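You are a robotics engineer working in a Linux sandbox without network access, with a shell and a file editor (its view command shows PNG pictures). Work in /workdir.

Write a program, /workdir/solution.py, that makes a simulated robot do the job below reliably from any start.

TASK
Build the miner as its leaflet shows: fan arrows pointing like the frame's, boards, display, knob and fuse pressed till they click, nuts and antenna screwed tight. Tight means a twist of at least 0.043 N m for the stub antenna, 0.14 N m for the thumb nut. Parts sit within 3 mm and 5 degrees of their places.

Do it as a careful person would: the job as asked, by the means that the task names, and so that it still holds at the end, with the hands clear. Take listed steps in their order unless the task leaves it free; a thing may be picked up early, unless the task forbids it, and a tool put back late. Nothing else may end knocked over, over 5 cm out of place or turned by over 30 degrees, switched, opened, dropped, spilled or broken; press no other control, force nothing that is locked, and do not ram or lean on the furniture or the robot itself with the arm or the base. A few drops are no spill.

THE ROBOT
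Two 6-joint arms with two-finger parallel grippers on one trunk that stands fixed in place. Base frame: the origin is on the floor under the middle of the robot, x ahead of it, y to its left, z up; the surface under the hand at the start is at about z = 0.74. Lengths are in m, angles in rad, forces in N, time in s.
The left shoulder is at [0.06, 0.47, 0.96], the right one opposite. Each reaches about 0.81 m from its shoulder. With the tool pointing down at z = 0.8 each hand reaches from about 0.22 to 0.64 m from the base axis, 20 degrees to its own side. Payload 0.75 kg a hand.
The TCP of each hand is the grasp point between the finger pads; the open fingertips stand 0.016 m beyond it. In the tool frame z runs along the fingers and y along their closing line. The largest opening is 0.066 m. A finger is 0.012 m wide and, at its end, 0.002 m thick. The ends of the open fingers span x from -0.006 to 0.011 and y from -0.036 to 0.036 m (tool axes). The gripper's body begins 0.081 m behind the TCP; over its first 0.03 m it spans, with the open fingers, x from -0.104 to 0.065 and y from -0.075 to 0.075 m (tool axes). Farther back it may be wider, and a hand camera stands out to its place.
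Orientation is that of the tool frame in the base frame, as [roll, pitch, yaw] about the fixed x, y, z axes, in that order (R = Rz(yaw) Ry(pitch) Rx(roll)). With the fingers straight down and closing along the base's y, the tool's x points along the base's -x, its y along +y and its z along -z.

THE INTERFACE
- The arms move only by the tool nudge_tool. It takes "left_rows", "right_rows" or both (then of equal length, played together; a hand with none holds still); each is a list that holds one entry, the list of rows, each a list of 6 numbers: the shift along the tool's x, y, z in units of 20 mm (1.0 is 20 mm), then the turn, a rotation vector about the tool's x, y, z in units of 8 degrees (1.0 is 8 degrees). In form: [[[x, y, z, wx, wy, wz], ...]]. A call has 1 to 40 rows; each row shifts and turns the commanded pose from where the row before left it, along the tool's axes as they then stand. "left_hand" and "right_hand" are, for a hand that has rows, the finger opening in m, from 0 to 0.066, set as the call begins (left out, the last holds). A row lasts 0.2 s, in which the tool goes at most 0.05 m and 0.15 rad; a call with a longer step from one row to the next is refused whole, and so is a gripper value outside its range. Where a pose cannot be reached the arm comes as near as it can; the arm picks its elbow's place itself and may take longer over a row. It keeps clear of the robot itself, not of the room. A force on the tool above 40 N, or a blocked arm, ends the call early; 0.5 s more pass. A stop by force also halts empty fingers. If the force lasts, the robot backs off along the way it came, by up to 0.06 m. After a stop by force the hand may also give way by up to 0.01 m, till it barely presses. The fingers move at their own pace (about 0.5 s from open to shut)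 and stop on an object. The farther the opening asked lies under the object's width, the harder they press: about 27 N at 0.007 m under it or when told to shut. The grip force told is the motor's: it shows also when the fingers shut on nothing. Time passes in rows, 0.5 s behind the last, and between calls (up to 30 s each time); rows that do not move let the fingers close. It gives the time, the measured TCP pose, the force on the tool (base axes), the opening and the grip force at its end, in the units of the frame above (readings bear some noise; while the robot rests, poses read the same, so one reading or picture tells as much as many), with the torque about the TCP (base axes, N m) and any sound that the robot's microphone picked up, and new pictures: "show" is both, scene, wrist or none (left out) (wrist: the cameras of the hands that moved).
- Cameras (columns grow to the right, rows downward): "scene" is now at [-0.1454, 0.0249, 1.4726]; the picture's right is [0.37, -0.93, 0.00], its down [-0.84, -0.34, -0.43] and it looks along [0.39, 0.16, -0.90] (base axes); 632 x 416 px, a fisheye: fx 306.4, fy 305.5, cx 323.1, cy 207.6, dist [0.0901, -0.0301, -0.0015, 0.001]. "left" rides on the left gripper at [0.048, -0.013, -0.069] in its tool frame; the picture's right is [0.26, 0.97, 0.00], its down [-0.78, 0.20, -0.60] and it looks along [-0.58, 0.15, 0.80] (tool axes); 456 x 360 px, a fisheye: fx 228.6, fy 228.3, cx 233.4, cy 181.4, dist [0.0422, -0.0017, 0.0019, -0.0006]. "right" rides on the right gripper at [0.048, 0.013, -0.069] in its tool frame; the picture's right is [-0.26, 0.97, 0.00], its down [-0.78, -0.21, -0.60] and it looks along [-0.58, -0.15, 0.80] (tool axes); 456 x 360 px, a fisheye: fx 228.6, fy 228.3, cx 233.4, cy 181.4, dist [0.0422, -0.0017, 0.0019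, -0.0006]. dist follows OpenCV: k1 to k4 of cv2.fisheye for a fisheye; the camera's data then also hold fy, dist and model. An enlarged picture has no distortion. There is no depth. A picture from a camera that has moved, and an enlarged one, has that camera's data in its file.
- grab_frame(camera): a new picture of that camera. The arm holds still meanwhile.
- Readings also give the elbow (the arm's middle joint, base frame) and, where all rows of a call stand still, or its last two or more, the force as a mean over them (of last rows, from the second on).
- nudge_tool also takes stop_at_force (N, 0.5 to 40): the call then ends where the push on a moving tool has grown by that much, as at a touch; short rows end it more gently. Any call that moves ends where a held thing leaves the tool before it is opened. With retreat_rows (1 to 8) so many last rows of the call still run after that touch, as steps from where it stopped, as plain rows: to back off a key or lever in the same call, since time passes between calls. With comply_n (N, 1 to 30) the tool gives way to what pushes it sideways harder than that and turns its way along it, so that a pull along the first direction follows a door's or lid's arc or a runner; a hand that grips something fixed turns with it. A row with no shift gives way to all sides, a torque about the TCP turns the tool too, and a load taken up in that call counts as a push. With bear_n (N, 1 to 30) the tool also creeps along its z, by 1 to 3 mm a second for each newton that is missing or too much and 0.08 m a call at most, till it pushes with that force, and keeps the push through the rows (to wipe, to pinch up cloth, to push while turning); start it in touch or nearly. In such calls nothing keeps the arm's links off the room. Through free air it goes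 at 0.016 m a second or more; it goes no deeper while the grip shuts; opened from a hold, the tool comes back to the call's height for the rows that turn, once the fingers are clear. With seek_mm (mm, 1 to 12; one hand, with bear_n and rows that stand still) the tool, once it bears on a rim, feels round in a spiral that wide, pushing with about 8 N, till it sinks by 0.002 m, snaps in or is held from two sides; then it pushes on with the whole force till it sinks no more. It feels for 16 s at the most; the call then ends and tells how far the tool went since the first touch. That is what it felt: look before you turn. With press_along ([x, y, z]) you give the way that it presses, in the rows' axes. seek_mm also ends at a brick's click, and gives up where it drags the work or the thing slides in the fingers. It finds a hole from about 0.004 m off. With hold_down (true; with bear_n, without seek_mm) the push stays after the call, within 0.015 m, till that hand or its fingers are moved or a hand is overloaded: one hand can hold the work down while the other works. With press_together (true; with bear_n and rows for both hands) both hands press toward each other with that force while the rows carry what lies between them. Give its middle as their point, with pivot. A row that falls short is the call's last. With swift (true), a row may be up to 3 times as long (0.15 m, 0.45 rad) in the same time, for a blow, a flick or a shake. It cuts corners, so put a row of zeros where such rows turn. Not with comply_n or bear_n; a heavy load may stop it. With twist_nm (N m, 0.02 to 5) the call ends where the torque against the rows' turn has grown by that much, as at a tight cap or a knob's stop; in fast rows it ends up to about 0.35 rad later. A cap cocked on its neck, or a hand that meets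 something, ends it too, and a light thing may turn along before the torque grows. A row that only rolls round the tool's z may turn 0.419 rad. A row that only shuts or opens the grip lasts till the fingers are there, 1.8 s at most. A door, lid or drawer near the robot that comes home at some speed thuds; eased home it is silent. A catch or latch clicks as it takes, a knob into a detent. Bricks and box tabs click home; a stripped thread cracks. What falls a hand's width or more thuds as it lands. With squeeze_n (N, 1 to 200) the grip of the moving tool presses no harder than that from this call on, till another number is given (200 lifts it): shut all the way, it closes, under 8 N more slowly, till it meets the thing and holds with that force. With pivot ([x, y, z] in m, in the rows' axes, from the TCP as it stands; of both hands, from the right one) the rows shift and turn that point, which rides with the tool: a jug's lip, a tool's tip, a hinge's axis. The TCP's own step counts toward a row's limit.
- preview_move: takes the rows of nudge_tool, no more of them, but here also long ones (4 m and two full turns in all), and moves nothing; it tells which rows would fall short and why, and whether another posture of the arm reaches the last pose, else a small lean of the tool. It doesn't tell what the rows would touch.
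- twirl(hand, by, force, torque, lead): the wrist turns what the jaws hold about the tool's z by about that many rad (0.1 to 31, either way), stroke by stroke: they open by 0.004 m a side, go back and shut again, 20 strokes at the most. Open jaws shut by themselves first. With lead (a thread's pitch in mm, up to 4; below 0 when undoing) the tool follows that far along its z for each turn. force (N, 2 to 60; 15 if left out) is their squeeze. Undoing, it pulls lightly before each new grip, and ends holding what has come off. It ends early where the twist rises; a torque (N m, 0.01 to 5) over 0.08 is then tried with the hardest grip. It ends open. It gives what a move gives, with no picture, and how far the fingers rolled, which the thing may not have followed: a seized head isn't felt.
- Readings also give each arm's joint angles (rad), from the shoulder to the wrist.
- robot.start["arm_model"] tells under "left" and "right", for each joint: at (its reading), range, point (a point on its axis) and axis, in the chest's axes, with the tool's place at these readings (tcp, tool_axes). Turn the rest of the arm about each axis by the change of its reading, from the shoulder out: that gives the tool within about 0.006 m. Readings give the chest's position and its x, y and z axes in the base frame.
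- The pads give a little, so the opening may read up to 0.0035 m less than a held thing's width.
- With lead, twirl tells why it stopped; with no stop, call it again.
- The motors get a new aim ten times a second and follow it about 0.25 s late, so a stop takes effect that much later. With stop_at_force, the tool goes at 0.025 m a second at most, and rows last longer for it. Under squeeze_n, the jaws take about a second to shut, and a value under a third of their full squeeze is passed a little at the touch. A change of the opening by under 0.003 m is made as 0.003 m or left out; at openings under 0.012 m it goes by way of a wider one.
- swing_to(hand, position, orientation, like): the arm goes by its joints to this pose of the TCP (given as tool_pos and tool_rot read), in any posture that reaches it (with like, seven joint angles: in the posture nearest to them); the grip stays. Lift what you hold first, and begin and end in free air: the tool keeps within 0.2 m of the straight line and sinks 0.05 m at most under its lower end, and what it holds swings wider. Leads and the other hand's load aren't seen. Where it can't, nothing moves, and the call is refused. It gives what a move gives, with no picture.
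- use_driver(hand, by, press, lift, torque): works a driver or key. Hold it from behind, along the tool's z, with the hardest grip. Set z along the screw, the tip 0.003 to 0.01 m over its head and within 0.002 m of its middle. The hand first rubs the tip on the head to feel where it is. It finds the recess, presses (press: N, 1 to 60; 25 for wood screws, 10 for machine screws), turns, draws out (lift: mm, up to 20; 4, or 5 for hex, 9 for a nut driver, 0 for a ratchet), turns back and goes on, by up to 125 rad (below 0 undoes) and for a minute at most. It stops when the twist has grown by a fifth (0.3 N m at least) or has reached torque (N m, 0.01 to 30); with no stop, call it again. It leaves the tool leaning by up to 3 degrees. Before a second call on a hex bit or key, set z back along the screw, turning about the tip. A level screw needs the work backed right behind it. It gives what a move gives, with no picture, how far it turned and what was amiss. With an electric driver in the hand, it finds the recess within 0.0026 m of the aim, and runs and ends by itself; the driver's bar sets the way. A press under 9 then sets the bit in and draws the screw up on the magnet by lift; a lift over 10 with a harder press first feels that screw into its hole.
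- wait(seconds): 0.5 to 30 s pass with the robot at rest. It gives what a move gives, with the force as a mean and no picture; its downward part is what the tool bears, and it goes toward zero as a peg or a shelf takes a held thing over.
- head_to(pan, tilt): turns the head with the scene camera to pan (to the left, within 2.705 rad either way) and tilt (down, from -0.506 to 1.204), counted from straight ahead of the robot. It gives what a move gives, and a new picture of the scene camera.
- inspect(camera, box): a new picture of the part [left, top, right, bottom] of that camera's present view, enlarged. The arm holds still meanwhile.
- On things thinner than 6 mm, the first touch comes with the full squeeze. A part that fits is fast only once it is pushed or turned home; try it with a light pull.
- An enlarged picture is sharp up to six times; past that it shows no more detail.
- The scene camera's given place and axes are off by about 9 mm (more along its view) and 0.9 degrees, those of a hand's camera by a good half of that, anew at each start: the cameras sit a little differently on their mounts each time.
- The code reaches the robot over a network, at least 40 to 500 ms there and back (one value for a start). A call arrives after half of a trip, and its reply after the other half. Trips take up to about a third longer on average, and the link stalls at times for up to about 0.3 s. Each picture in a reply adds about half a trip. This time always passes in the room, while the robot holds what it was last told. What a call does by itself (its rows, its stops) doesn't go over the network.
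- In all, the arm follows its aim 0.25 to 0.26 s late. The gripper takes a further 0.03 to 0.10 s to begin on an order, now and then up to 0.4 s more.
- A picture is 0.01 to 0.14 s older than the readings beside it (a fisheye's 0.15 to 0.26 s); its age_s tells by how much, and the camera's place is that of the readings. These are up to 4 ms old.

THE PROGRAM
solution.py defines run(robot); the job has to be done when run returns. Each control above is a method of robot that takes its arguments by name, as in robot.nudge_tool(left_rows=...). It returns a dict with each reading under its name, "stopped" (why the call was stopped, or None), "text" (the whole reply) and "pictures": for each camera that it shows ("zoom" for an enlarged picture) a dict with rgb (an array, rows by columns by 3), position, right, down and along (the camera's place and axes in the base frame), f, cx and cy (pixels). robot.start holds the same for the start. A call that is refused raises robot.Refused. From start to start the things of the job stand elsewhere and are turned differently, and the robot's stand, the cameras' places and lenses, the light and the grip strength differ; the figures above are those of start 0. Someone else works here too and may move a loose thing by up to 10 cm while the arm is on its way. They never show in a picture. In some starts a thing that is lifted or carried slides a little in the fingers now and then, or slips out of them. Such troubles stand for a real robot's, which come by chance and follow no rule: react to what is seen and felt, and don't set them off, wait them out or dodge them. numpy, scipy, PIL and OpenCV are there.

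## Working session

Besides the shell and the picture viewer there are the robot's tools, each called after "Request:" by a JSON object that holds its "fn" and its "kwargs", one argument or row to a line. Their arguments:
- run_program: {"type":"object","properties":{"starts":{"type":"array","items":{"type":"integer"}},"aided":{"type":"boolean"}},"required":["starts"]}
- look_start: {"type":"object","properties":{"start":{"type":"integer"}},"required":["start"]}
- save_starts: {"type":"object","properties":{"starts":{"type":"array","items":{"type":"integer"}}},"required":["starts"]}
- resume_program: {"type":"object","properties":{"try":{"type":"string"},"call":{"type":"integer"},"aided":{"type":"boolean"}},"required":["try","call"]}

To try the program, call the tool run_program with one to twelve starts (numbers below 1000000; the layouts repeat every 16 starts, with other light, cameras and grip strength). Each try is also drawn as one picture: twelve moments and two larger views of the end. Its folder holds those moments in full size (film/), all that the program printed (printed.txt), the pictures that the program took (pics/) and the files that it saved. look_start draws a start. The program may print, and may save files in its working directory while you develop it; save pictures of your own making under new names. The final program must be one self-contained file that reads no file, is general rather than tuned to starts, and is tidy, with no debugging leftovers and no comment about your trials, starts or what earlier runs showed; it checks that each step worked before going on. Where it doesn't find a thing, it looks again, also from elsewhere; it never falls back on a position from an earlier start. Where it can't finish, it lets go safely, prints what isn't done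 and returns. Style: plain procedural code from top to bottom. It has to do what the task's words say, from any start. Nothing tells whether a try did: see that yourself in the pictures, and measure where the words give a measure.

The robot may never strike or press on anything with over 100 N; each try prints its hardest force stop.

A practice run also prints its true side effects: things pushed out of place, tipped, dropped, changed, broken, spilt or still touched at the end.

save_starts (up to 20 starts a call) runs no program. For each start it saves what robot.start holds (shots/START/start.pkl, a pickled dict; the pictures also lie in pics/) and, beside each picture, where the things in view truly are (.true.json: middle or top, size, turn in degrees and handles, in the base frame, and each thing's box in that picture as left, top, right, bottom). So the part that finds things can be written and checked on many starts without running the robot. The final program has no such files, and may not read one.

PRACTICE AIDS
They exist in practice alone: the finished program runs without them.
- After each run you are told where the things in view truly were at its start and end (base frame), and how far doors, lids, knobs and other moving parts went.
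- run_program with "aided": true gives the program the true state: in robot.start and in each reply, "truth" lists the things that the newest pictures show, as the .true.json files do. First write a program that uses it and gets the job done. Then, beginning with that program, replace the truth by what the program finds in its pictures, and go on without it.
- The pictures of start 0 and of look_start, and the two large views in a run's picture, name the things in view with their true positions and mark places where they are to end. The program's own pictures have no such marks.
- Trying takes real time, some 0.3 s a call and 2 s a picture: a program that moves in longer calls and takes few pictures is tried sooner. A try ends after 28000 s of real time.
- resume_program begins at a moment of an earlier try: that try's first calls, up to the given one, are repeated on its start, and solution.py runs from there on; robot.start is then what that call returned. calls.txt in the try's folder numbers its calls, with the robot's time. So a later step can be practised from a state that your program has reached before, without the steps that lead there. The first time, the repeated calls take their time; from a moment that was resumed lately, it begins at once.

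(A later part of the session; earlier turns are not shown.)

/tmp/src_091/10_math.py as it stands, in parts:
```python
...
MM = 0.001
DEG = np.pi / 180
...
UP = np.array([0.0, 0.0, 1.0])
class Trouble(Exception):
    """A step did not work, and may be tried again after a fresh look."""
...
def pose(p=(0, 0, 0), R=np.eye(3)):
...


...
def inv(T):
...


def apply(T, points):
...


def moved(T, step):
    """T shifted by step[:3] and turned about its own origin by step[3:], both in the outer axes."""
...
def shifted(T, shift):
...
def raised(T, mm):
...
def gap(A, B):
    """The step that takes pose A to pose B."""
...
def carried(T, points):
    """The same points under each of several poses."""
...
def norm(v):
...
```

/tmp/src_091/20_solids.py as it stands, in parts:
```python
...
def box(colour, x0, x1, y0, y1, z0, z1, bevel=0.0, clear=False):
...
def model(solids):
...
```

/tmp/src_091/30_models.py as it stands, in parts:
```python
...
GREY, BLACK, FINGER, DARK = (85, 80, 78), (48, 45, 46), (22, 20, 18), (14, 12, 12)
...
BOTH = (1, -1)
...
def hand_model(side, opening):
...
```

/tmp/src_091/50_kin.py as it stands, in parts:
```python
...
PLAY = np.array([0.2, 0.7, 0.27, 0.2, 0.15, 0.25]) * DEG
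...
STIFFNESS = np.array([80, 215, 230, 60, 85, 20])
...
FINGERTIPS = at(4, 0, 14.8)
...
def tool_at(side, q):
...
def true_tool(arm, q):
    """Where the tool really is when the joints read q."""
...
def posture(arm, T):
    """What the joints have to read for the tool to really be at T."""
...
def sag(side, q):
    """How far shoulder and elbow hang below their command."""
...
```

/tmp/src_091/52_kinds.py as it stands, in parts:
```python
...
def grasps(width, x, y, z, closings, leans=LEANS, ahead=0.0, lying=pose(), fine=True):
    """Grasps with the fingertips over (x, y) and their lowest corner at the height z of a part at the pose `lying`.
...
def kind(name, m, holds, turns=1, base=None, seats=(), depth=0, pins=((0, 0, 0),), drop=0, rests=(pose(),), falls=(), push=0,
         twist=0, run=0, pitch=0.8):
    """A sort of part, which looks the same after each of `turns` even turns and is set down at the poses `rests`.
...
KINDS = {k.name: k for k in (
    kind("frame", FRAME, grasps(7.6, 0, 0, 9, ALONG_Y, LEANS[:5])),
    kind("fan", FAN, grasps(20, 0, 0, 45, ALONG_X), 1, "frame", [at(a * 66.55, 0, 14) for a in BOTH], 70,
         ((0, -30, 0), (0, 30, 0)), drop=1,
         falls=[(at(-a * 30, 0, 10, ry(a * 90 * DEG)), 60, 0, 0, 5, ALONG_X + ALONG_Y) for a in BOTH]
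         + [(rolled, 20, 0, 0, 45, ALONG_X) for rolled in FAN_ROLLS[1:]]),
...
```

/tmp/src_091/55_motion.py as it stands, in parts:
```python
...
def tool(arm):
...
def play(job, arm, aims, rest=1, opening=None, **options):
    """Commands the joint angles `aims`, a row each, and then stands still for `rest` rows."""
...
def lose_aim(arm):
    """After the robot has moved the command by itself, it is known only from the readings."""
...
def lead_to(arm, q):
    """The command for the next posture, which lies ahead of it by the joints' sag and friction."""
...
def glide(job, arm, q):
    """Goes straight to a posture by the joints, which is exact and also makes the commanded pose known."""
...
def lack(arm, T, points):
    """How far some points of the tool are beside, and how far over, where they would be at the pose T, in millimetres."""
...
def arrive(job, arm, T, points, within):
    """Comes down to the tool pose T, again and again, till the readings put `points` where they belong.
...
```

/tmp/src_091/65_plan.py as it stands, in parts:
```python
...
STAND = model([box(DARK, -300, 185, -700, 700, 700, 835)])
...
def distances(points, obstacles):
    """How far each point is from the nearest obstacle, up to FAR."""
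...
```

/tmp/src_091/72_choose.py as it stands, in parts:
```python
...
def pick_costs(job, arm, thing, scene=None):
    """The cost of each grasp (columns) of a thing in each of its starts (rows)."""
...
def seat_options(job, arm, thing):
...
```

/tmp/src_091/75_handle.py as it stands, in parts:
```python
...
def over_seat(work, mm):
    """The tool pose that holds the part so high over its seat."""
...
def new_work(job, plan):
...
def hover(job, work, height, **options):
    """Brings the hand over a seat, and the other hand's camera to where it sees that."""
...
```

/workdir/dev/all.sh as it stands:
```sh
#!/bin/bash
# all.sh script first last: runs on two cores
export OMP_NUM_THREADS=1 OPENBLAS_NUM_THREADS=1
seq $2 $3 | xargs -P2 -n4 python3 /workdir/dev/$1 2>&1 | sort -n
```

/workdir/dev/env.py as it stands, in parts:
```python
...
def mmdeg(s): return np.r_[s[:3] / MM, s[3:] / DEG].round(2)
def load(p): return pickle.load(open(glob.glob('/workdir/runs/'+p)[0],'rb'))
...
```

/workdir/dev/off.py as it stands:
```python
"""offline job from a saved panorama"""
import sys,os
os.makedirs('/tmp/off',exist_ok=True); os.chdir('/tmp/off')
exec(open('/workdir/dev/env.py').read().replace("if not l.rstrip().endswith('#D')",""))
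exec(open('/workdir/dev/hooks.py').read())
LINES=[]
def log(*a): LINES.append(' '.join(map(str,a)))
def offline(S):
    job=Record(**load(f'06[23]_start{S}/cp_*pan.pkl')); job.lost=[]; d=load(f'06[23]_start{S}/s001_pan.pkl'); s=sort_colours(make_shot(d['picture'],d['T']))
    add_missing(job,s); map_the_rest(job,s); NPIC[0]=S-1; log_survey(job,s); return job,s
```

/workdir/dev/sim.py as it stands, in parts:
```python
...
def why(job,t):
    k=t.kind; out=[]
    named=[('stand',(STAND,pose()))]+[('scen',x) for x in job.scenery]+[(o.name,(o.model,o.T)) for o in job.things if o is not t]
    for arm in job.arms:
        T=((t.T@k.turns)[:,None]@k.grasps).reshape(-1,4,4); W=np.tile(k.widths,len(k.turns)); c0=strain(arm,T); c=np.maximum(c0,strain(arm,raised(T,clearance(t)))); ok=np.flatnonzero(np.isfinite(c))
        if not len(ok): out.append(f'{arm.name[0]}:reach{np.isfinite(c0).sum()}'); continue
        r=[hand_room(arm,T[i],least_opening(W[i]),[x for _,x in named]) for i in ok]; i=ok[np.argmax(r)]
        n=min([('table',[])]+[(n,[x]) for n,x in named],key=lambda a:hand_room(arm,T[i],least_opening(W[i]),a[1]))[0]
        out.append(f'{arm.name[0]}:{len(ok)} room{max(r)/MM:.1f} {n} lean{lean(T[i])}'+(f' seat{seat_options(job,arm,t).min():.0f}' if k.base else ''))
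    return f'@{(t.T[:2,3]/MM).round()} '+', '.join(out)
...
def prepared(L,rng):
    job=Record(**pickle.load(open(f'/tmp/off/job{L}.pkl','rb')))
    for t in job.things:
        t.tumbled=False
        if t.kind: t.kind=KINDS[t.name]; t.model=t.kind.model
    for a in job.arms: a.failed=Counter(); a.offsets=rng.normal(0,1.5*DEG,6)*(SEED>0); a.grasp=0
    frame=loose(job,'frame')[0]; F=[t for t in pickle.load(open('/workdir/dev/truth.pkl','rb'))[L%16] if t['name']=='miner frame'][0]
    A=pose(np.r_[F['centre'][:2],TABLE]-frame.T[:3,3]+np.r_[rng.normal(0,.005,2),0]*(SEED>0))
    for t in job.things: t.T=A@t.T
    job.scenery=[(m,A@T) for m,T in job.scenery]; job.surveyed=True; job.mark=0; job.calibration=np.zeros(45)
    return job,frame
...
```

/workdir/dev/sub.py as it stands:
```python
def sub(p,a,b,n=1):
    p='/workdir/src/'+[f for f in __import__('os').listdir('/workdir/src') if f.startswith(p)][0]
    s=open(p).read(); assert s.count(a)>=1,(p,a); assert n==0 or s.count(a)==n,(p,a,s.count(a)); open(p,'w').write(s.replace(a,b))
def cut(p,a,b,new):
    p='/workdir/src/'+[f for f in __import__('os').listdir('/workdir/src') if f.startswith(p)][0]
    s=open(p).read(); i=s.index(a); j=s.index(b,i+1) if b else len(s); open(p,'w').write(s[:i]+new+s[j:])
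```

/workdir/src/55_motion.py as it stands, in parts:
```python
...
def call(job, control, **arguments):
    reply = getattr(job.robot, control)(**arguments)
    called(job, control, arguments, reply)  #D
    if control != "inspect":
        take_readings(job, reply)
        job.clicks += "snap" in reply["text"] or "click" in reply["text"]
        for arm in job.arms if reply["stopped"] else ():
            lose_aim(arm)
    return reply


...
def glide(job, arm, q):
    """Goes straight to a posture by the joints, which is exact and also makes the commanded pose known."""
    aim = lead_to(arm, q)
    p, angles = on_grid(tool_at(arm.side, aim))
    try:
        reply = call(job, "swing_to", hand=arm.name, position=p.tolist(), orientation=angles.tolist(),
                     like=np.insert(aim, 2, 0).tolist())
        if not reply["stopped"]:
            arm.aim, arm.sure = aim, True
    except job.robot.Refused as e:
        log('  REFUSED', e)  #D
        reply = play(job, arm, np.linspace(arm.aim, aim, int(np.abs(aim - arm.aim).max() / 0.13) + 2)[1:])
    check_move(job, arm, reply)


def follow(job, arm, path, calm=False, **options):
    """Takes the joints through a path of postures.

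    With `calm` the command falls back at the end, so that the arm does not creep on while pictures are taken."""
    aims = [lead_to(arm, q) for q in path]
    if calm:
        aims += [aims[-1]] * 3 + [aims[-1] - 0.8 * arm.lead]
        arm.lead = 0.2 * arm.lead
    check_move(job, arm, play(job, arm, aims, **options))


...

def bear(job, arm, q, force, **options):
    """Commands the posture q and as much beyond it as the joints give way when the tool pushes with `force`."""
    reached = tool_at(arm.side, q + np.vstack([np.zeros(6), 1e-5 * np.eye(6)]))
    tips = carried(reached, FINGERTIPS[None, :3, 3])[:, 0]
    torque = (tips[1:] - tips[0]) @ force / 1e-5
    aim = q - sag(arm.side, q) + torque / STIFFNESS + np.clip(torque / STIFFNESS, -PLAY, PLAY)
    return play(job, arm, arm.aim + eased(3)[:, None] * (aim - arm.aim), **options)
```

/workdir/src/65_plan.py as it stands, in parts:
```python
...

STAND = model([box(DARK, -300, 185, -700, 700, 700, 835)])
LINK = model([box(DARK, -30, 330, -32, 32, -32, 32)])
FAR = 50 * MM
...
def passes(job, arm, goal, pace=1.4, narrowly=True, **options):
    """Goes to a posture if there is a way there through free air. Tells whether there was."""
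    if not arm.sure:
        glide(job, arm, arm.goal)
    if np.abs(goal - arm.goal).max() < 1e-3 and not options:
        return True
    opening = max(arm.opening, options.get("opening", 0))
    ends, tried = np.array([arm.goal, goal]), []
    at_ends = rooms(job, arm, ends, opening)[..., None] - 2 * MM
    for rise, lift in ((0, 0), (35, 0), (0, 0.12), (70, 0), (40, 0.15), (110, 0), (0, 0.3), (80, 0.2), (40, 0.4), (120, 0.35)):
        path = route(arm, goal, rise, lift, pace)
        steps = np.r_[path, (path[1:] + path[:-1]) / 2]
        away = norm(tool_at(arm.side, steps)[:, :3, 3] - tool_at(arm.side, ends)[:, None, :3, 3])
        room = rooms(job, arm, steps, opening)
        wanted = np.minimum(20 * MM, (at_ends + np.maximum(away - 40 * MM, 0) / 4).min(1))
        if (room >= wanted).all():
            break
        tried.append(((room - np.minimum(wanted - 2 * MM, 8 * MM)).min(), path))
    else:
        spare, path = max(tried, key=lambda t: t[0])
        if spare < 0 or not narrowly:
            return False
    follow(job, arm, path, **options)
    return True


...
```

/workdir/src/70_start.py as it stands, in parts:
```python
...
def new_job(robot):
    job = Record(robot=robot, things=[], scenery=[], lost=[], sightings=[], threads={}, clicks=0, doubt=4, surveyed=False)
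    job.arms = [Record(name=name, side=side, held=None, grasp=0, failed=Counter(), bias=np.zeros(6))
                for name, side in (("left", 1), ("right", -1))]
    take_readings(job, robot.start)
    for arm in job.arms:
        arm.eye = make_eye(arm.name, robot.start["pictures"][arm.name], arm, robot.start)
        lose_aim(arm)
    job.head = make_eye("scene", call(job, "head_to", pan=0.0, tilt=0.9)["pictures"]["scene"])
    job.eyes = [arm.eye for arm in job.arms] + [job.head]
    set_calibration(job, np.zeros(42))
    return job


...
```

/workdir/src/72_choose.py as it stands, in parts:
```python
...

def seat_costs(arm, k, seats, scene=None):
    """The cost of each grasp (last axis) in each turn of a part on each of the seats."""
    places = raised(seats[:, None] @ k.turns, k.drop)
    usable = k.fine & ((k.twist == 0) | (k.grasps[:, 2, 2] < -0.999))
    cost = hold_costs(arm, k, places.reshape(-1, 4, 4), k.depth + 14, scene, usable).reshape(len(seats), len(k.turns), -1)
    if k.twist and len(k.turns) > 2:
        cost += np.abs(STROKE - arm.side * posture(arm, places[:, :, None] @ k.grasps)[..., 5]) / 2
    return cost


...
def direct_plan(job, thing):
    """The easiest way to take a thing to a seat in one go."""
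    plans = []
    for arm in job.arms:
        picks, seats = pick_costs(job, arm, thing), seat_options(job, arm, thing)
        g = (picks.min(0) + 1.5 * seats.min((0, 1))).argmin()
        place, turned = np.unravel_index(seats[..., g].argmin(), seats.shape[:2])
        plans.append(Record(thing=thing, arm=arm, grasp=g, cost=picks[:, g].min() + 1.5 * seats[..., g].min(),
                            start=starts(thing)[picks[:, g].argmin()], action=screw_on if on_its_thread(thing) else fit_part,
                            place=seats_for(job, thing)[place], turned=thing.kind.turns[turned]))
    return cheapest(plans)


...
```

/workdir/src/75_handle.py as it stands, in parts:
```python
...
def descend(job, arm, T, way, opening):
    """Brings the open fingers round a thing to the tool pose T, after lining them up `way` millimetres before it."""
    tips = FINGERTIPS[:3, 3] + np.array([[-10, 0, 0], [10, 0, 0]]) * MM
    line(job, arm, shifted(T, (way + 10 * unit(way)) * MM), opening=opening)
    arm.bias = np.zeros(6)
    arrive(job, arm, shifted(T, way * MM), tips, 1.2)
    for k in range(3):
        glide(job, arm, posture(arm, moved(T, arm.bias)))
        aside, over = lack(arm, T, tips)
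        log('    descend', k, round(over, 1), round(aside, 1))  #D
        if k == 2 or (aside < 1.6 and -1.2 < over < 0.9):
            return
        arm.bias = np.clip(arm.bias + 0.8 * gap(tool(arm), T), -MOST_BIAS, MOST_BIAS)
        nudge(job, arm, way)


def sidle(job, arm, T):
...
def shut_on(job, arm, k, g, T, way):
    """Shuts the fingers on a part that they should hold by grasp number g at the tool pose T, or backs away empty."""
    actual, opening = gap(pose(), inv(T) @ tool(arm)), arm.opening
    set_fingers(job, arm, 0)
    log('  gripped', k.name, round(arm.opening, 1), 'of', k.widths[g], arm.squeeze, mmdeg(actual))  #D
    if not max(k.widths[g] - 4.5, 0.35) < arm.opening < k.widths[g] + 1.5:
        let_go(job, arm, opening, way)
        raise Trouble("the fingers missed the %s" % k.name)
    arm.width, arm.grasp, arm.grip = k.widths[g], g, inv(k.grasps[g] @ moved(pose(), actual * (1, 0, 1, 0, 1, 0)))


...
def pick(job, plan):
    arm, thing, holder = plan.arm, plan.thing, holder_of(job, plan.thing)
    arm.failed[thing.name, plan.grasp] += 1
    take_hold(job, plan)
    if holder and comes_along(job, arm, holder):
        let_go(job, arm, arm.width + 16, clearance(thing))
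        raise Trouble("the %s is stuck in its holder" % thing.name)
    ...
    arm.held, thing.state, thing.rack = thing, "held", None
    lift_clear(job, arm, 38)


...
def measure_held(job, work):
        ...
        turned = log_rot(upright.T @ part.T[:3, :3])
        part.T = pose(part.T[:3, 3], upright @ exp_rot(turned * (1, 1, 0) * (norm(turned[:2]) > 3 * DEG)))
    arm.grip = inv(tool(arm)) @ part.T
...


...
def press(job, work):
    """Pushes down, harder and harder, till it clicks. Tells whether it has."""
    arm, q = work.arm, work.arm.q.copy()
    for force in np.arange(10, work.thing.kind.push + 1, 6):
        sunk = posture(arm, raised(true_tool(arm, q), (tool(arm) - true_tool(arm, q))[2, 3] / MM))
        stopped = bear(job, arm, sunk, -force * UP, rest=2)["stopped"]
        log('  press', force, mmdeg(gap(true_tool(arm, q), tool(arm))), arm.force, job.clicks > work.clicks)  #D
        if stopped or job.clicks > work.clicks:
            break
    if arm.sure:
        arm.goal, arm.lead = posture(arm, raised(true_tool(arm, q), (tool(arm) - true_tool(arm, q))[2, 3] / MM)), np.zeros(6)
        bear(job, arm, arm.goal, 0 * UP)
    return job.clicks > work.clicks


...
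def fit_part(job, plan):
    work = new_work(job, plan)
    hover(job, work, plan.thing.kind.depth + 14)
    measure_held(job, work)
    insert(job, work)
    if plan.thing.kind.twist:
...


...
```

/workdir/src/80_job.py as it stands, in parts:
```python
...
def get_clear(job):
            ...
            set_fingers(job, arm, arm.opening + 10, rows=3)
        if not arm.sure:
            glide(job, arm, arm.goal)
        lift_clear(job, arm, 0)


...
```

```bash
cd /workdir && cp -r src /tmp/src_091b && (time dev/all.sh sim.py 16 31 > /tmp/sim_before.txt) 2>&1 | grep real; cat > /tmp/e.py <<'E'
exec(open('/workdir/dev/sub.py').read())
sub('65','STAND = model([box(DARK, -300, 185, -700, 700, 700, 835)])',
 '''STAND = model([box(DARK, -300, 185, -700, 700, 700, 835)]
              + [box(DARK, -100, x, s * 470 - y, s * 470 + y, 800, z) for s in BOTH for x, y, z in ((185, 65, 915), (155, 112, 915))])''')
sub('55','''        for arm in job.arms if reply["stopped"] else ():
            lose_aim(arm)
''','''        for arm in job.arms:
            arm.sure = arm.sure and arm.name + " hand out of reach" not in reply["text"]
            if reply["stopped"]:
                lose_aim(arm)
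''')
sub('55','''    except job.robot.Refused as e:
        log('  REFUSED', e)  #D
        reply = play(job, arm, np.linspace(arm.aim, aim, int(np.abs(aim - arm.aim).max() / 0.13) + 2)[1:])
''','''    except job.robot.Refused:
        log('  REFUSED')  #D
        reply = play(job, arm, np.linspace(arm.aim, aim, int(np.abs(aim - arm.aim).max() / 0.13) + 2)[1:])
        if "out of reach" in reply["text"]:
            lose_aim(arm)
            raise Trouble("the %s arm comes too near the robot" % arm.name)
''')
sub('55','''    aims = [lead_to(arm, q) for q in path]
''','''    if not arm.sure:
        glide(job, arm, arm.goal)
    aims = [lead_to(arm, q) for q in path]
''')
sub('65','''    if not arm.sure:
        glide(job, arm, arm.goal)
    if np.abs(goal''','''    if np.abs(goal''')
sub('80','''        if not arm.sure:
            glide(job, arm, arm.goal)
        lift_clear''','''        lift_clear''')
sub('75','''    arm, q = work.arm, work.arm.q.copy()
    for force in np.arange(10, work.thing.kind.push + 1, 6):
        sunk = posture(arm, raised(true_tool(arm, q), (tool(arm) - true_tool(arm, q))[2, 3] / MM))
        stopped = bear(job, arm, sunk, -force * UP, rest=2)["stopped"]
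        log('  press', force, mmdeg(gap(true_tool(arm, q), tool(arm))), arm.force, job.clicks > work.clicks)  #D
        if stopped or job.clicks > work.clicks:
            break
    if arm.sure:
        arm.goal, arm.lead = posture(arm, raised(true_tool(arm, q), (tool(arm) - true_tool(arm, q))[2, 3] / MM)), np.zeros(6)
        bear(job, arm, arm.goal, 0 * UP)
    return job.clicks > work.clicks
''','''    arm, start = work.arm, tool(work.arm)

    def sunk():
        return posture(arm, raised(start, (tool(arm) - start)[2, 3] / MM))

    for force in np.arange(10, work.thing.kind.push + 1, 6):
        bear(job, arm, sunk(), -force * UP, rest=2)
        log('  press', force, mmdeg(gap(start, tool(arm))), arm.force, job.clicks > work.clicks)  #D
        if not arm.sure or job.clicks > work.clicks:
            break
    ease_off(job, arm, sunk())
    return job.clicks > work.clicks
''')
sub('55','''def bear(job''','''def ease_off(job, arm, q):
    """Takes the push off a hand that touches something in the posture q."""
    arm.goal, arm.lead = q, np.zeros(6)
    glide(job, arm, q)


def bear(job''')
sub('75','''    arrive(job, arm, shifted(T, way * MM), tips, 1.2)
    for k in range(3):
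        glide(job, arm, posture(arm, moved(T, arm.bias)))
        aside, over = lack(arm, T, tips)
        log('    descend', k, round(over, 1), round(aside, 1))  #D
        if k == 2 or (aside < 1.6 and -1.2 < over < 0.9):
            return
''','''    arrive(job, arm, shifted(T, way * MM), tips, 1.2)
    free = arm.force[2]
    for k in range(3):
        glide(job, arm, posture(arm, moved(T, arm.bias)))
        aside, over = lack(arm, T, tips)
        log('    descend', k, round(over, 1), round(aside, 1), round(arm.force[2] - free))  #D
        if arm.force[2] > free + 10 and over < 2:
            return ease_off(job, arm, arm.q)
        if k == 2 or (aside < 1.6 and -1.2 < over < 0.9):
            return
''')
sub('75','(norm(turned[:2]) > 3 * DEG)','(norm(turned[:2]) > (6 if k.twist else 3) * DEG)')
sub('75','''    arm.width, arm.grasp, arm.grip = k.widths[g], g, inv(''','''    arm.width, arm.grasp, arm.tries = k.widths[g], g, 0
    arm.grip = inv(''')
sub('75','''    work = new_work(job, plan)
    hover(job, work, plan.thing.kind.depth + 14)
''','''    work = new_work(job, plan)
    plan.arm.tries += 1
    hover(job, work, plan.thing.kind.depth + 14)
''')
sub('72','''        picks, seats = pick_costs(job, arm, thing), seat_options(job, arm, thing)
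        g =''','''        picks, seats = pick_costs(job, arm, thing), seat_options(job, arm, thing)
        picks += 3 * arm.tries ** 2 * (arm.held is thing)
        g =''')
sub('72','''    """The easiest way to take a thing to a seat in one go."""''','''    """The easiest way to take a thing to a seat in one go. Each try that has failed in the present hold counts against that."""''')
sub('70','grasp=0, failed','grasp=0, tries=0, failed')
sub('72','''def seat_costs(arm, k''','''def cramp(arm, k, T):
    """The cost of fitting a part with the arm nearly stretched out, or with the hand too near the stand to push."""
    corners = hand_model(arm.side, 20).corners[-32:]
    room = distances(carried(raised(T, -k.push), corners), [(STAND, pose())]).min(-1)
    return (np.maximum(12 * MM - room, 0) / (10 * MM)) ** 2 + (np.maximum(0.8 - posture(arm, T)[:, 2], 0) / 0.1) ** 2


def seat_costs(arm, k''')
sub('72','''.reshape(len(seats), len(k.turns), -1)
    if k.twist''','''.reshape(len(seats), len(k.turns), -1)
    seat, turn, g = np.nonzero(np.isfinite(cost))
    cost[seat, turn, g] += cramp(arm, k, places[seat, turn] @ k.grasps[g])
    if k.twist''')
E
python3 /tmp/e.py; sed -i 's/a.grasp=0$/a.grasp=a.tries=0/' dev/sim.py; grep -n "STAND" src/*.py | cut -c1-150; python3 - <<'E'
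exec(open('/workdir/dev/env.py').read())
print(hand_model(1,20).corners[-32:]/MM)
E
(time dev/all.sh sim.py 16 31 > /tmp/sim_after.txt) 2>&1 | grep real; paste -d'\n' /tmp/sim_before.txt /tmp/sim_after.txt | cut -c1-200
```

```text
real	2m37.529s
src/65_plan.py:3:STAND = model([box(DARK, -300, 185, -700, 700, 700, 835)]
src/65_plan.py:44:    return [(STAND, pose())] + job.scenery + known_things(job, skip)
src/66_find.py:56:            points = np.vstack([np.linspace(s.starts, s.ends, 12).reshape(-1, 3)] if m is STAND else [s.corners])
src/68_stock.py:53:    return [(STAND, pose())] + hands(job) + known_things(job, skip)
src/72_choose.py:78:    room = distances(carried(raised(T, -k.push), corners), [(STAND, pose())]).min(-1)
src/80_job.py:63:        lacks = STAND.high[0] + 37 * MM - min(t.T[0, 3] for t in parts)
[[ -22.  -75. -112.]
 [  22.  -75. -112.]
 [  22.   75. -112.]
 [ -22.   75. -112.]
 [ -22.  -75.  -81.]
 [  22.  -75.  -81.]
 [  22.   75.  -81.]
 [ -22.   75.  -81.]
 [ -32.  -32. -225.]
 [  32.  -32. -225.]
 [  32.   32. -225.]
 [ -32.   32. -225.]
 [ -32.  -32. -112.]
 [  32.  -32. -112.]
 [  32.   32. -112.]
 [ -32.   32. -112.]
 [-108.  -28. -165.]
 [ -22.  -28. -165.]
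 [ -22.   28. -165.]
 [-108.   28. -165.]
 [-108.  -28. -100.]
 [ -22.  -28. -100.]
 [ -22.   28. -100.]
 [-108.   28. -100.]
 [  50.  -26. -112.]
 [  66.  -26. -112.]
 [  66.    2. -112.]
 [  50.    2. -112.]
 [  50.  -26.  -72.]
 [  66.  -26.  -72.]
 [  66.    2.  -72.]
 [  50.    2.  -72.]]
real	2m51.359s
16 21 s [280.  40.] 90 draw >knobL0 >framL0 >nutR7 >anteR6 fuseR9
16 20 s [280.  40.] 90 draw >knobL0 >framL0 >nutR7 >anteR6 fuseR10
17 10 s [360. -40.] 60 >framR3 paneL6 >dispR12
17 11 s [400. -20.] 75 >framR3 >fanL7 >nutR6 >dispR12
18 21 s [320.  20.] 15 >framR1 >nutR8 >boarR1 >nutR13 fuseR9
18 25 s [320.  20.] 15 >framR1 >nutR8 >boarR1 >nutR13 fuseR9
19 28 s [320.  40.] -165 draw >framL1 >deckR0 >nutR7 >boarR0 FAIL[thumb nut unseen] >anteR1 >dispR12 >anteR7 >fuseR15 fuseR9
19 30 s [320.  40.] -165 draw >framL1 >deckR0 >nutR7 >boarR0 FAIL[thumb nut unseen] >anteR1 >dispR12 >anteR7 >fuseR15 fuseR9
20 18 s [280.  60.] 90 >nutL0 >framL3 fuseR12
20 29 s [280.  60.] 90 >nutL0 >framL3 >fuseR15 fuseL9
21 27 s [260.  20.] 90 >framR4 >fanL9 barR11 >barR14 >nutL11 >fuseR15 fuseR9
21 27 s [260.  20.] 90 >framR4 >fanL9 barR11 >barR14 >nutL11 >fuseR15 fuseL9
22 16 s [260.  20.] 90 draw >barL2 >framL1 fuseR9
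22 21 s [260.   0.] 90 draw >barL2 >framL1 >fuseR15 fuseL9
23 29 s [280.   0.] 75 >boarR1 >framL2 >fuseR19 fuseL9
23 30 s [280.   0.] 75 >boarR1 >framL2 >fuseR20 fuseL10
24 16 s [300.  20.] 0 >framL1 >fanL6 boarR6 fuseR9
24 17 s [300.  20.] 0 >framL1 >fanL6 boarR6 fuseR9
25 17 s [320.  40.] 15 >framL1 >deckR1 FAIL[bus bar unseen] >nutR10 fuseR11
25 19 s [320.  40.] 15 >framL1 >deckR1 FAIL[bus bar unseen] >nutR10 fuseR11
26 20 s [280.  40.] 90 >framL0 >nutL6 FAIL[display unseen] fuseR10
26 18 s [280.  40.] 90 >framL0 >nutL6 FAIL[display unseen] fuseR11
27 22 s [300. -20.] -15 >nutR0 >framR2 >fuseR15 fuseR9
27 24 s [300. -20.] -15 >nutR0 >framR2 >fuseR15 fuseR9
28 11 s [300. -20.] 0 >deckR2 >framL2 >anteR7 fuseR8
28 12 s [300. -20.] 0 >deckR2 >framL2 >anteR7 fuseR8
29 14 s [300.   0.] 180 >framR1 >nutL11 >fuseR26 fuseR9
29 15 s [300.   0.] 180 >framR1 >nutL11 >fuseR26 fuseR9
30 20 s [300. -20.] 0 >barR1 >framR2 >fuseR15 fuseR9
30 21 s [300. -20.] 0 >barR1 >framR2 >fuseR15 fuseR9
31 16 s [300. -20.] 0 >framR1 fuseR9
31 15 s [300. -20.] 0 >framR1 fuseR9
```

```bash
cd /workdir && cat >> dev/env.py <<'E'
def J(p):
    job=Record(**load(p))
    for t in job.things:
        if t.kind: t.kind=KINDS[t.name]; t.model=t.kind.model
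    for a in job.arms: a.tries=getattr(a,'tries',0)
    return job
E
cat > /tmp/a.py <<'E'
exec(open('/workdir/dev/env.py').read())
import re
def cmd(arm,q,F):
    reached = tool_at(arm.side, q + np.vstack([np.zeros(6), 1e-5 * np.eye(6)]))
    tips = carried(reached, FINGERTIPS[None, :3, 3])[:, 0]
    torque = (tips[1:] - tips[0]) @ (-F*UP) / 1e-5
    return tool_at(arm.side,q - sag(arm.side, q) + torque / STIFFNESS + np.clip(torque / STIFFNESS, -PLAY, PLAY))
for d in ('091_start128','091_start133','069_start85','071_start103','074_start112','091_start142','091_start131','091_start140'):
  seen=0
  for f in sorted(glob.glob(f'runs/{d}/cp_*hover.pkl'))[::-1]:
    job=Record(**pickle.load(open(f,'rb'))); w=job.work
    if w.thing.name!='fuse' : break
    a=w.arm; T=over_seat(w,4); q=posture(a,T); C=hand_model(a.side,20).corners[-32:]
    def low(T):
        P=apply(T,C); d=distances(P,[(STAND,pose())]); return (P[d.argmin()]/MM).round()
    print(f[5:],'true',low(T),'nominal',low(tool_at(a.side,q)),[low(cmd(a,q,F)) for F in (10,16,22)], cramp(a,w.thing.kind,over_seat(w,0)[None]).round(1))
    seen+=1
    if seen>1: break
E
python3 /tmp/a.py
```

```text
091_start128/cp_1416_hover.pkl true [135.  75. 847.] nominal [131.  72. 846.] [array([122., 125., 834.]), array([119., 121., 822.]), array([117., 117., 809.])] [11.8]
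091_start128/cp_1379_hover.pkl true [135.  74. 846.] nominal [131.  71. 846.] [array([122., 124., 834.]), array([119., 120., 822.]), array([117., 116., 809.])] [12.]
091_start133/cp_1313_hover.pkl true [165. 129. 846.] nominal [138.  72. 845.] [array([134.,  77., 836.]), array([132.,  81., 829.]), array([129.,  85., 822.])] [11.7]
091_start133/cp_1277_hover.pkl true [164. 129. 851.] nominal [138.  72. 848.] [array([134.,  76., 840.]), array([132.,  80., 833.]), array([129.,  84., 826.])] [9.2]
069_start85/cp_1162_hover.pkl true [158. 118. 851.] nominal [134.  63. 849.] [array([130.,  68., 840.]), array([128.,  71., 833.]), array([126.,  75., 826.])] [9.2]
071_start103/cp_1058_hover.pkl true [154. 123. 852.] nominal [143.  69. 857.] [array([139.,  67., 847.]), array([154., 117., 836.]), array([151., 114., 825.])] [8.6]
074_start112/cp_1117_hover.pkl true [130. 125. 852.] nominal [125. 123. 849.] [array([120., 120., 838.]), array([118., 116., 826.]), array([115., 112., 814.])] [8.6]
091_start142/cp_1207_hover.pkl true [ 279. -144.  919.] nominal [ 272. -143.  917.] [array([ 270., -147.,  907.]), array([ 268., -150.,  900.]), array([ 266., -153.,  893.])] [0.]
091_start131/cp_1222_hover.pkl true [343. -95. 918.] nominal [345. -96. 915.] [array([ 344., -100.,  904.]), array([ 343., -103.,  894.]), array([ 341., -107.,  884.])] [0.]
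091_start140/cp_1114_hover.pkl true [ 278. -149.  920.] nominal [ 278. -150.  922.] [array([ 276., -154.,  912.]), array([ 273., -157.,  905.]), array([ 271., -160.,  898.])] [0.]
```

```bash
cd /workdir && grep -n "PLAN\|TROUBLE\|FITTED\|press " runs/069_start85/log.txt | tail -22 | cut -c1-150;  grep -n "PLAN\|TROUBLE\|FITTED\|press " runs/091_start133/log.txt | tail -14 | cut -c1-150; for s in 1 2 3; do SEED=$s OMP_NUM_THREADS=1 python3 dev/sim.py 17 16 21 > /tmp/s$s.txt & done; wait; cat /tmp/s[123].txt
```

```text
781:[1425] PLAN antenna right grasp 0 cost 0.2 [ 0.46 -0.4 ] None
841:[1541]   FITTED antenna [ 0.32  0.03 -0.15  0.11 -0.16 -0.72] 0.81
847:[1604] PLAN fuse right grasp 10 cost 14.6 [ 0.39 -0.03] [ 0.43 -0.07]
857:[1644] PLAN fuse left grasp 30 cost 8.5 [ 0.42 -0.07] None
880:[1681]   press 10 [-0.12  0.35 -1.14  0.16  0.17 -0.16] [ 1.8 -1.4 10.2] False
882:[1681]   press 16 [-0.11  0.45 -1.13  0.13  0.18 -0.15] [ 1.6 -1.2 11.8] False
884:[1682]   press 22 [-0.11  0.46 -1.23  0.13  0.18 -0.14] [ 1.  -0.3 10.7] False
886:[1683]   press 28 [-0.11  0.46 -1.23  0.13  0.18 -0.14] [ 1.2 -0.2 11.5] False
898:[1698]   press 10 [-0.18  0.23 -0.2   0.06 -0.09 -0.02] [ 1.8 -0.6 11.9] False
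900:[1699]   press 16 [-0.19  0.21 -0.19  0.   -0.01  0.  ] [ 2.  -0.2 11.1] False
902:[1700]   press 22 [-0.25  0.19 -0.21  0.03  0.06  0.11] [ 3.   0.1 11.8] False
904:[1701]   press 28 [-0.24  0.19 -0.2  -0.04  0.08  0.15] [ 1.1 -1.  11.9] False
919:[1718]   press 10 [ 0.02 -0.05 -0.47 -0.08 -0.12 -0.08] [-3.1  3.  13.2] False
921:[1719]   press 16 [-0.16 -0.05 -0.66 -0.04 -0.13 -0.15] [-1.7  2.3 13.6] False
923:[1720]   press 22 [-0.22 -0.03 -0.65 -0.03 -0.21 -0.22] [-1.5  1.7 13.3] False
925:[1721]   press 28 [-0.25 -0.02 -0.67  0.01 -0.21 -0.18] [-0.9  0.9 13.8] False
941:[1741]   press 10 [ 0.05 -0.03 -0.36  0.04 -0.22 -0.26] [-2.8  3.4 13.8] False
943:[1742]   press 16 [ 0.05 -0.03 -0.36  0.04 -0.22 -0.26] [-0.7  2.8 13.5] False
945:[1743]   press 22 [ 0.02 -0.02 -0.48  0.05 -0.22 -0.14] [-1.6  4.  14.5] False
947:[1744]   press 28 [ 0.02 -0.02 -0.48  0.05 -0.22 -0.14] [ 0.1  3.5 13.6] False
963:[1762]   press 10 [ 0.1   0.35 -3.52  0.08  0.34 -0.19] [ 1.7 -1.6  9. ] True
966:[1768]   FITTED fuse [0.07 0.16 0.17 0.36 0.92 0.37] 0.87
821:[1324]   press 10 [-0.2  -0.3  -0.78  0.28 -0.12 -0.  ] [ 1.5  1.8 14.6] True
824:[1330]   FITTED knob [-0.06 -0.05 -0.29 -0.16 -0.07 -0.21] 0.78
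826:[1330] PLAN fit_part antenna right {'grasp': np.int64(0)} cost 0.2 [ 0.46 -0.39] []
886:[1475]   FITTED antenna [-0.07 -0.01  0.92  0.09 -0.05 -0.  ] 0.84
892:[1495] PLAN set_down fuse right {'grasp': np.int64(10)} cost 14.6 [ 0.39 -0.02] [array([ 0.43, -0.07,  0.74])]
905:[1530] PLAN fit_part fuse left {'grasp': np.int64(30)} cost 8.5 [ 0.42 -0.07] []
927:[1572]   press 10 [-0.05  0.19 -0.51 -0.06 -0.02 -0.31] [ 1.3 -1.2 13.5] False
929:[1573]   press 16 [ 0.01  0.2  -0.53 -0.05 -0.01 -0.2 ] [ 0.1  0.9 13.2] False
931:[1574]   press 22 [-0.03  0.21 -0.55 -0.04 -0.   -0.09] [ 1.  -0.6 13.2] False
933:[1575]   press 28 [ 0.02  0.2  -0.52 -0.12  0.02 -0.16] [-0.1 -0.3 13.4] False
934:[1579] TROUBLE something is in the way of the left arm
940:[1597] PLAN fit_part fuse left {'grasp': np.int64(30)} cost 4.6 [ 0.42 -0.07] []
955:[1629]   press 10 [ 0.18  0.31 -3.45  0.14  0.47 -0.04] [ 2.6 -2.1  8.5] True
958:[1635]   FITTED fuse [ 0.36  0.24 -0.16  0.76  0.28  0.04] 0.86
17 16 s [400.   0.] 75 >framR3 >nutR6 >dispR12
16 27 s [280.  40.] 90 draw >knobL0 >framL1 >nutR7 >anteR7 fuseR10
21 33 s [260.   0.] 90 >framR3 >fanL9 barR11 barR13 >nutL11 >fuseR15 fuseL9
17 19 s [380. -20.] 75 >framR3 >fanL6 >nutR6 >dispR12
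16 37 s [320.  40.] -165 draw >knobL0 >framL0 >nutR8 >anteR8 fuseR9
21 31 s [260.  20.] 90 >framR4 >fanL8 barR11 >barR14 >nutL11 >fuseR15 fuseL9
17 17 s [380. -20.] 75 >framR4 >fanL7 >nutR6 >dispR13
16 27 s [280.  40.] 90 draw >knobL0 >framL0 >nutR7 >anteR7 fuseR10
21 33 s [260.  20.] 90 >framR5 >fanL8 barR12 >barR14 >nutL11 >fuseR15 fuseL9
```

```bash
cd /workdir && grep -H "TROUBLE\|STUCK" runs/0{64,65,66,67,68,69,71,74,91}_*/log.txt | sed 's/runs.//; s/.log.txt:\[ *[0-9]*\]//' | uniq -c | cut -c1-130 | grep -v "in the way\|straight move" ; cat dev/t_drop.py
```

```text
      1 065_start48 TROUBLE the deck is not where it was
      1 065_start49 TROUBLE the deck is not where it was
      1 065_start50 TROUBLE the fan guard does not sit right
      1 065_start51 TROUBLE the fingers missed the frame
      1 067_start53 TROUBLE the fan guard does not sit right
      1 067_start53 TROUBLE the fingers missed the bus bar
      6 067_start53 TROUBLE no hand can take the bus bar to its place
      1 067_start54 TROUBLE the deck is not where it was
      1 067_start55 TROUBLE the hash board has slipped from the left hand
      6 067_start55 TROUBLE a hash board is not to be found
      1 067_start56 TROUBLE the hash board has slipped from the left hand
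      6 067_start56 TROUBLE a hash board is not to be found
      7 067_start58 TROUBLE the display is not where it was
      2 068_start59 TROUBLE the frame has slipped from the right hand
      7 068_start59 TROUBLE the fuse does not go in
      1 068_start63 TROUBLE the thumb nut has slipped from the right hand
      1 068_start63 TROUBLE the deck is not where it was
      1 069_start80 TROUBLE the thumb nut is not on its thread
      6 069_start80 TROUBLE a thumb nut is not to be found
      1 069_start80 STUCK a thumb nut is not to be found
      1 069_start82 TROUBLE the fan guard does not sit right
      1 069_start82 TROUBLE the fan guard does not go in
      1 069_start82 TROUBLE the fan guard has slipped from the left hand
      4 069_start82 TROUBLE no hand can take the fan guard to its place
      1 069_start82 STUCK no hand can take the fan guard to its place
      1 069_start83 TROUBLE the frame has slipped from the left hand
      1 069_start85 TROUBLE the fingers missed the control board
      7 069_start87 TROUBLE the hash board is not seen in the hand
      1 069_start87 STUCK the hash board is not seen in the hand
      1 071_start103 TROUBLE the hash board has slipped from the left hand
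      1 071_start105 TROUBLE the bus bar has slipped from the right hand
      6 071_start105 TROUBLE no hand can take the bus bar to its place
      1 071_start105 STUCK no hand can take the bus bar to its place
      1 071_start106 TROUBLE the frame is not where it was
      1 071_start106 TROUBLE the deck is not where it was
      1 071_start96 TROUBLE the fingers missed the display
      7 071_start96 TROUBLE no hand can take the fuse to its place
      1 071_start96 STUCK no hand can take the fuse to its place
      7 071_start98 TROUBLE no hand can take the thumb nut to its place
      1 071_start98 STUCK no hand can take the thumb nut to its place
      1 074_start123 TROUBLE the thumb nut is not where it was
      1 074_start124 TROUBLE the fuse does not go in
      2 074_start126 TROUBLE the thumb nut is not on its thread
      1 074_start126 TROUBLE the deck is not where it was
      1 074_start126 TROUBLE the thumb nut has slipped from the right hand
      3 074_start126 TROUBLE no hand can take the thumb nut to its place
      1 074_start126 STUCK no hand can take the thumb nut to its place
      1 091_start131 TROUBLE the bus bar is not where it was
      1 091_start133 TROUBLE the deck is not where it was
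      1 091_start140 TROUBLE the antenna is not where it was
      1 091_start142 TROUBLE the fingers missed the fuse

def drop(job, thing, rng):
    plan = easiest_pick(job, thing); arm = plan.arm
    pick(job, plan)
    spots = table_spots(np.arange(0.27, 0.6, 0.02), np.arange(-0.5, 0.5, 0.02), 8)
    room = footprint_room(table_map(obstacles(job)), thing.model, spots)
    T = raised(spots, rng.uniform(50, 130)) @ inv(arm.grip)
    cost = strain(arm, T) - np.minimum(room, 70 * MM) / (10 * MM) + rng.uniform(0, 1, len(T))
    n = cost.argmin()
    travel(job, arm, posture(arm, shifted(T[n], (0, arm.side * 0.03, 0))), pace=1.0)
    arm.held = None; forget(job, thing)
    follow(job, arm, posture(arm, np.array([shifted(T[n], (0, arm.side * s, 0)) for s in (0.025, 0.015, 0, -0.015, -0.02)])), opening=arm.width + 8)
    s = norm(thing.model.high - thing.model.low) / MM / 2
    job.scenery.append((model([box(WHITE, -s, s, -s, s, 0, 20)]), spots[n]))
    log('DROPPED', thing.name, T[n][:3, 3]); job.dropped.append((thing.name, T[n][:3, 3]))

def run(robot):
    job = new_job(robot); job.dropped = []
    persevere(job, get_ready)
    persevere(job, set_up_frame)
    rng = np.random.default_rng(int(os.getcwd().split('start')[-1]))
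    for name in ('hash board', 'fan guard', 'fan', 'deck', 'control board', 'hash board', 'side panel', 'bus bar', 'fan', 'thumb nut', 'display', 'knob', 'antenna', 'fuse', 'thumb nut', 'bus bar'):
        for thing in loose(job, name):
            try:
                drop(job, thing, rng); break
            except Trouble as t:
                log('TROUBLE', t); get_clear(job)
    park(job)
    shot = panorama(job); keep('pan', shot); cv2.imwrite('pan.jpg', shot.rgb[..., ::-1])
    pickle.dump(job.robot.wait(seconds=0.5).get('truth'), open('truth.pkl', 'wb')); job.calls += 1
    stage(job, 'dropped')
run = guarded(run)
```

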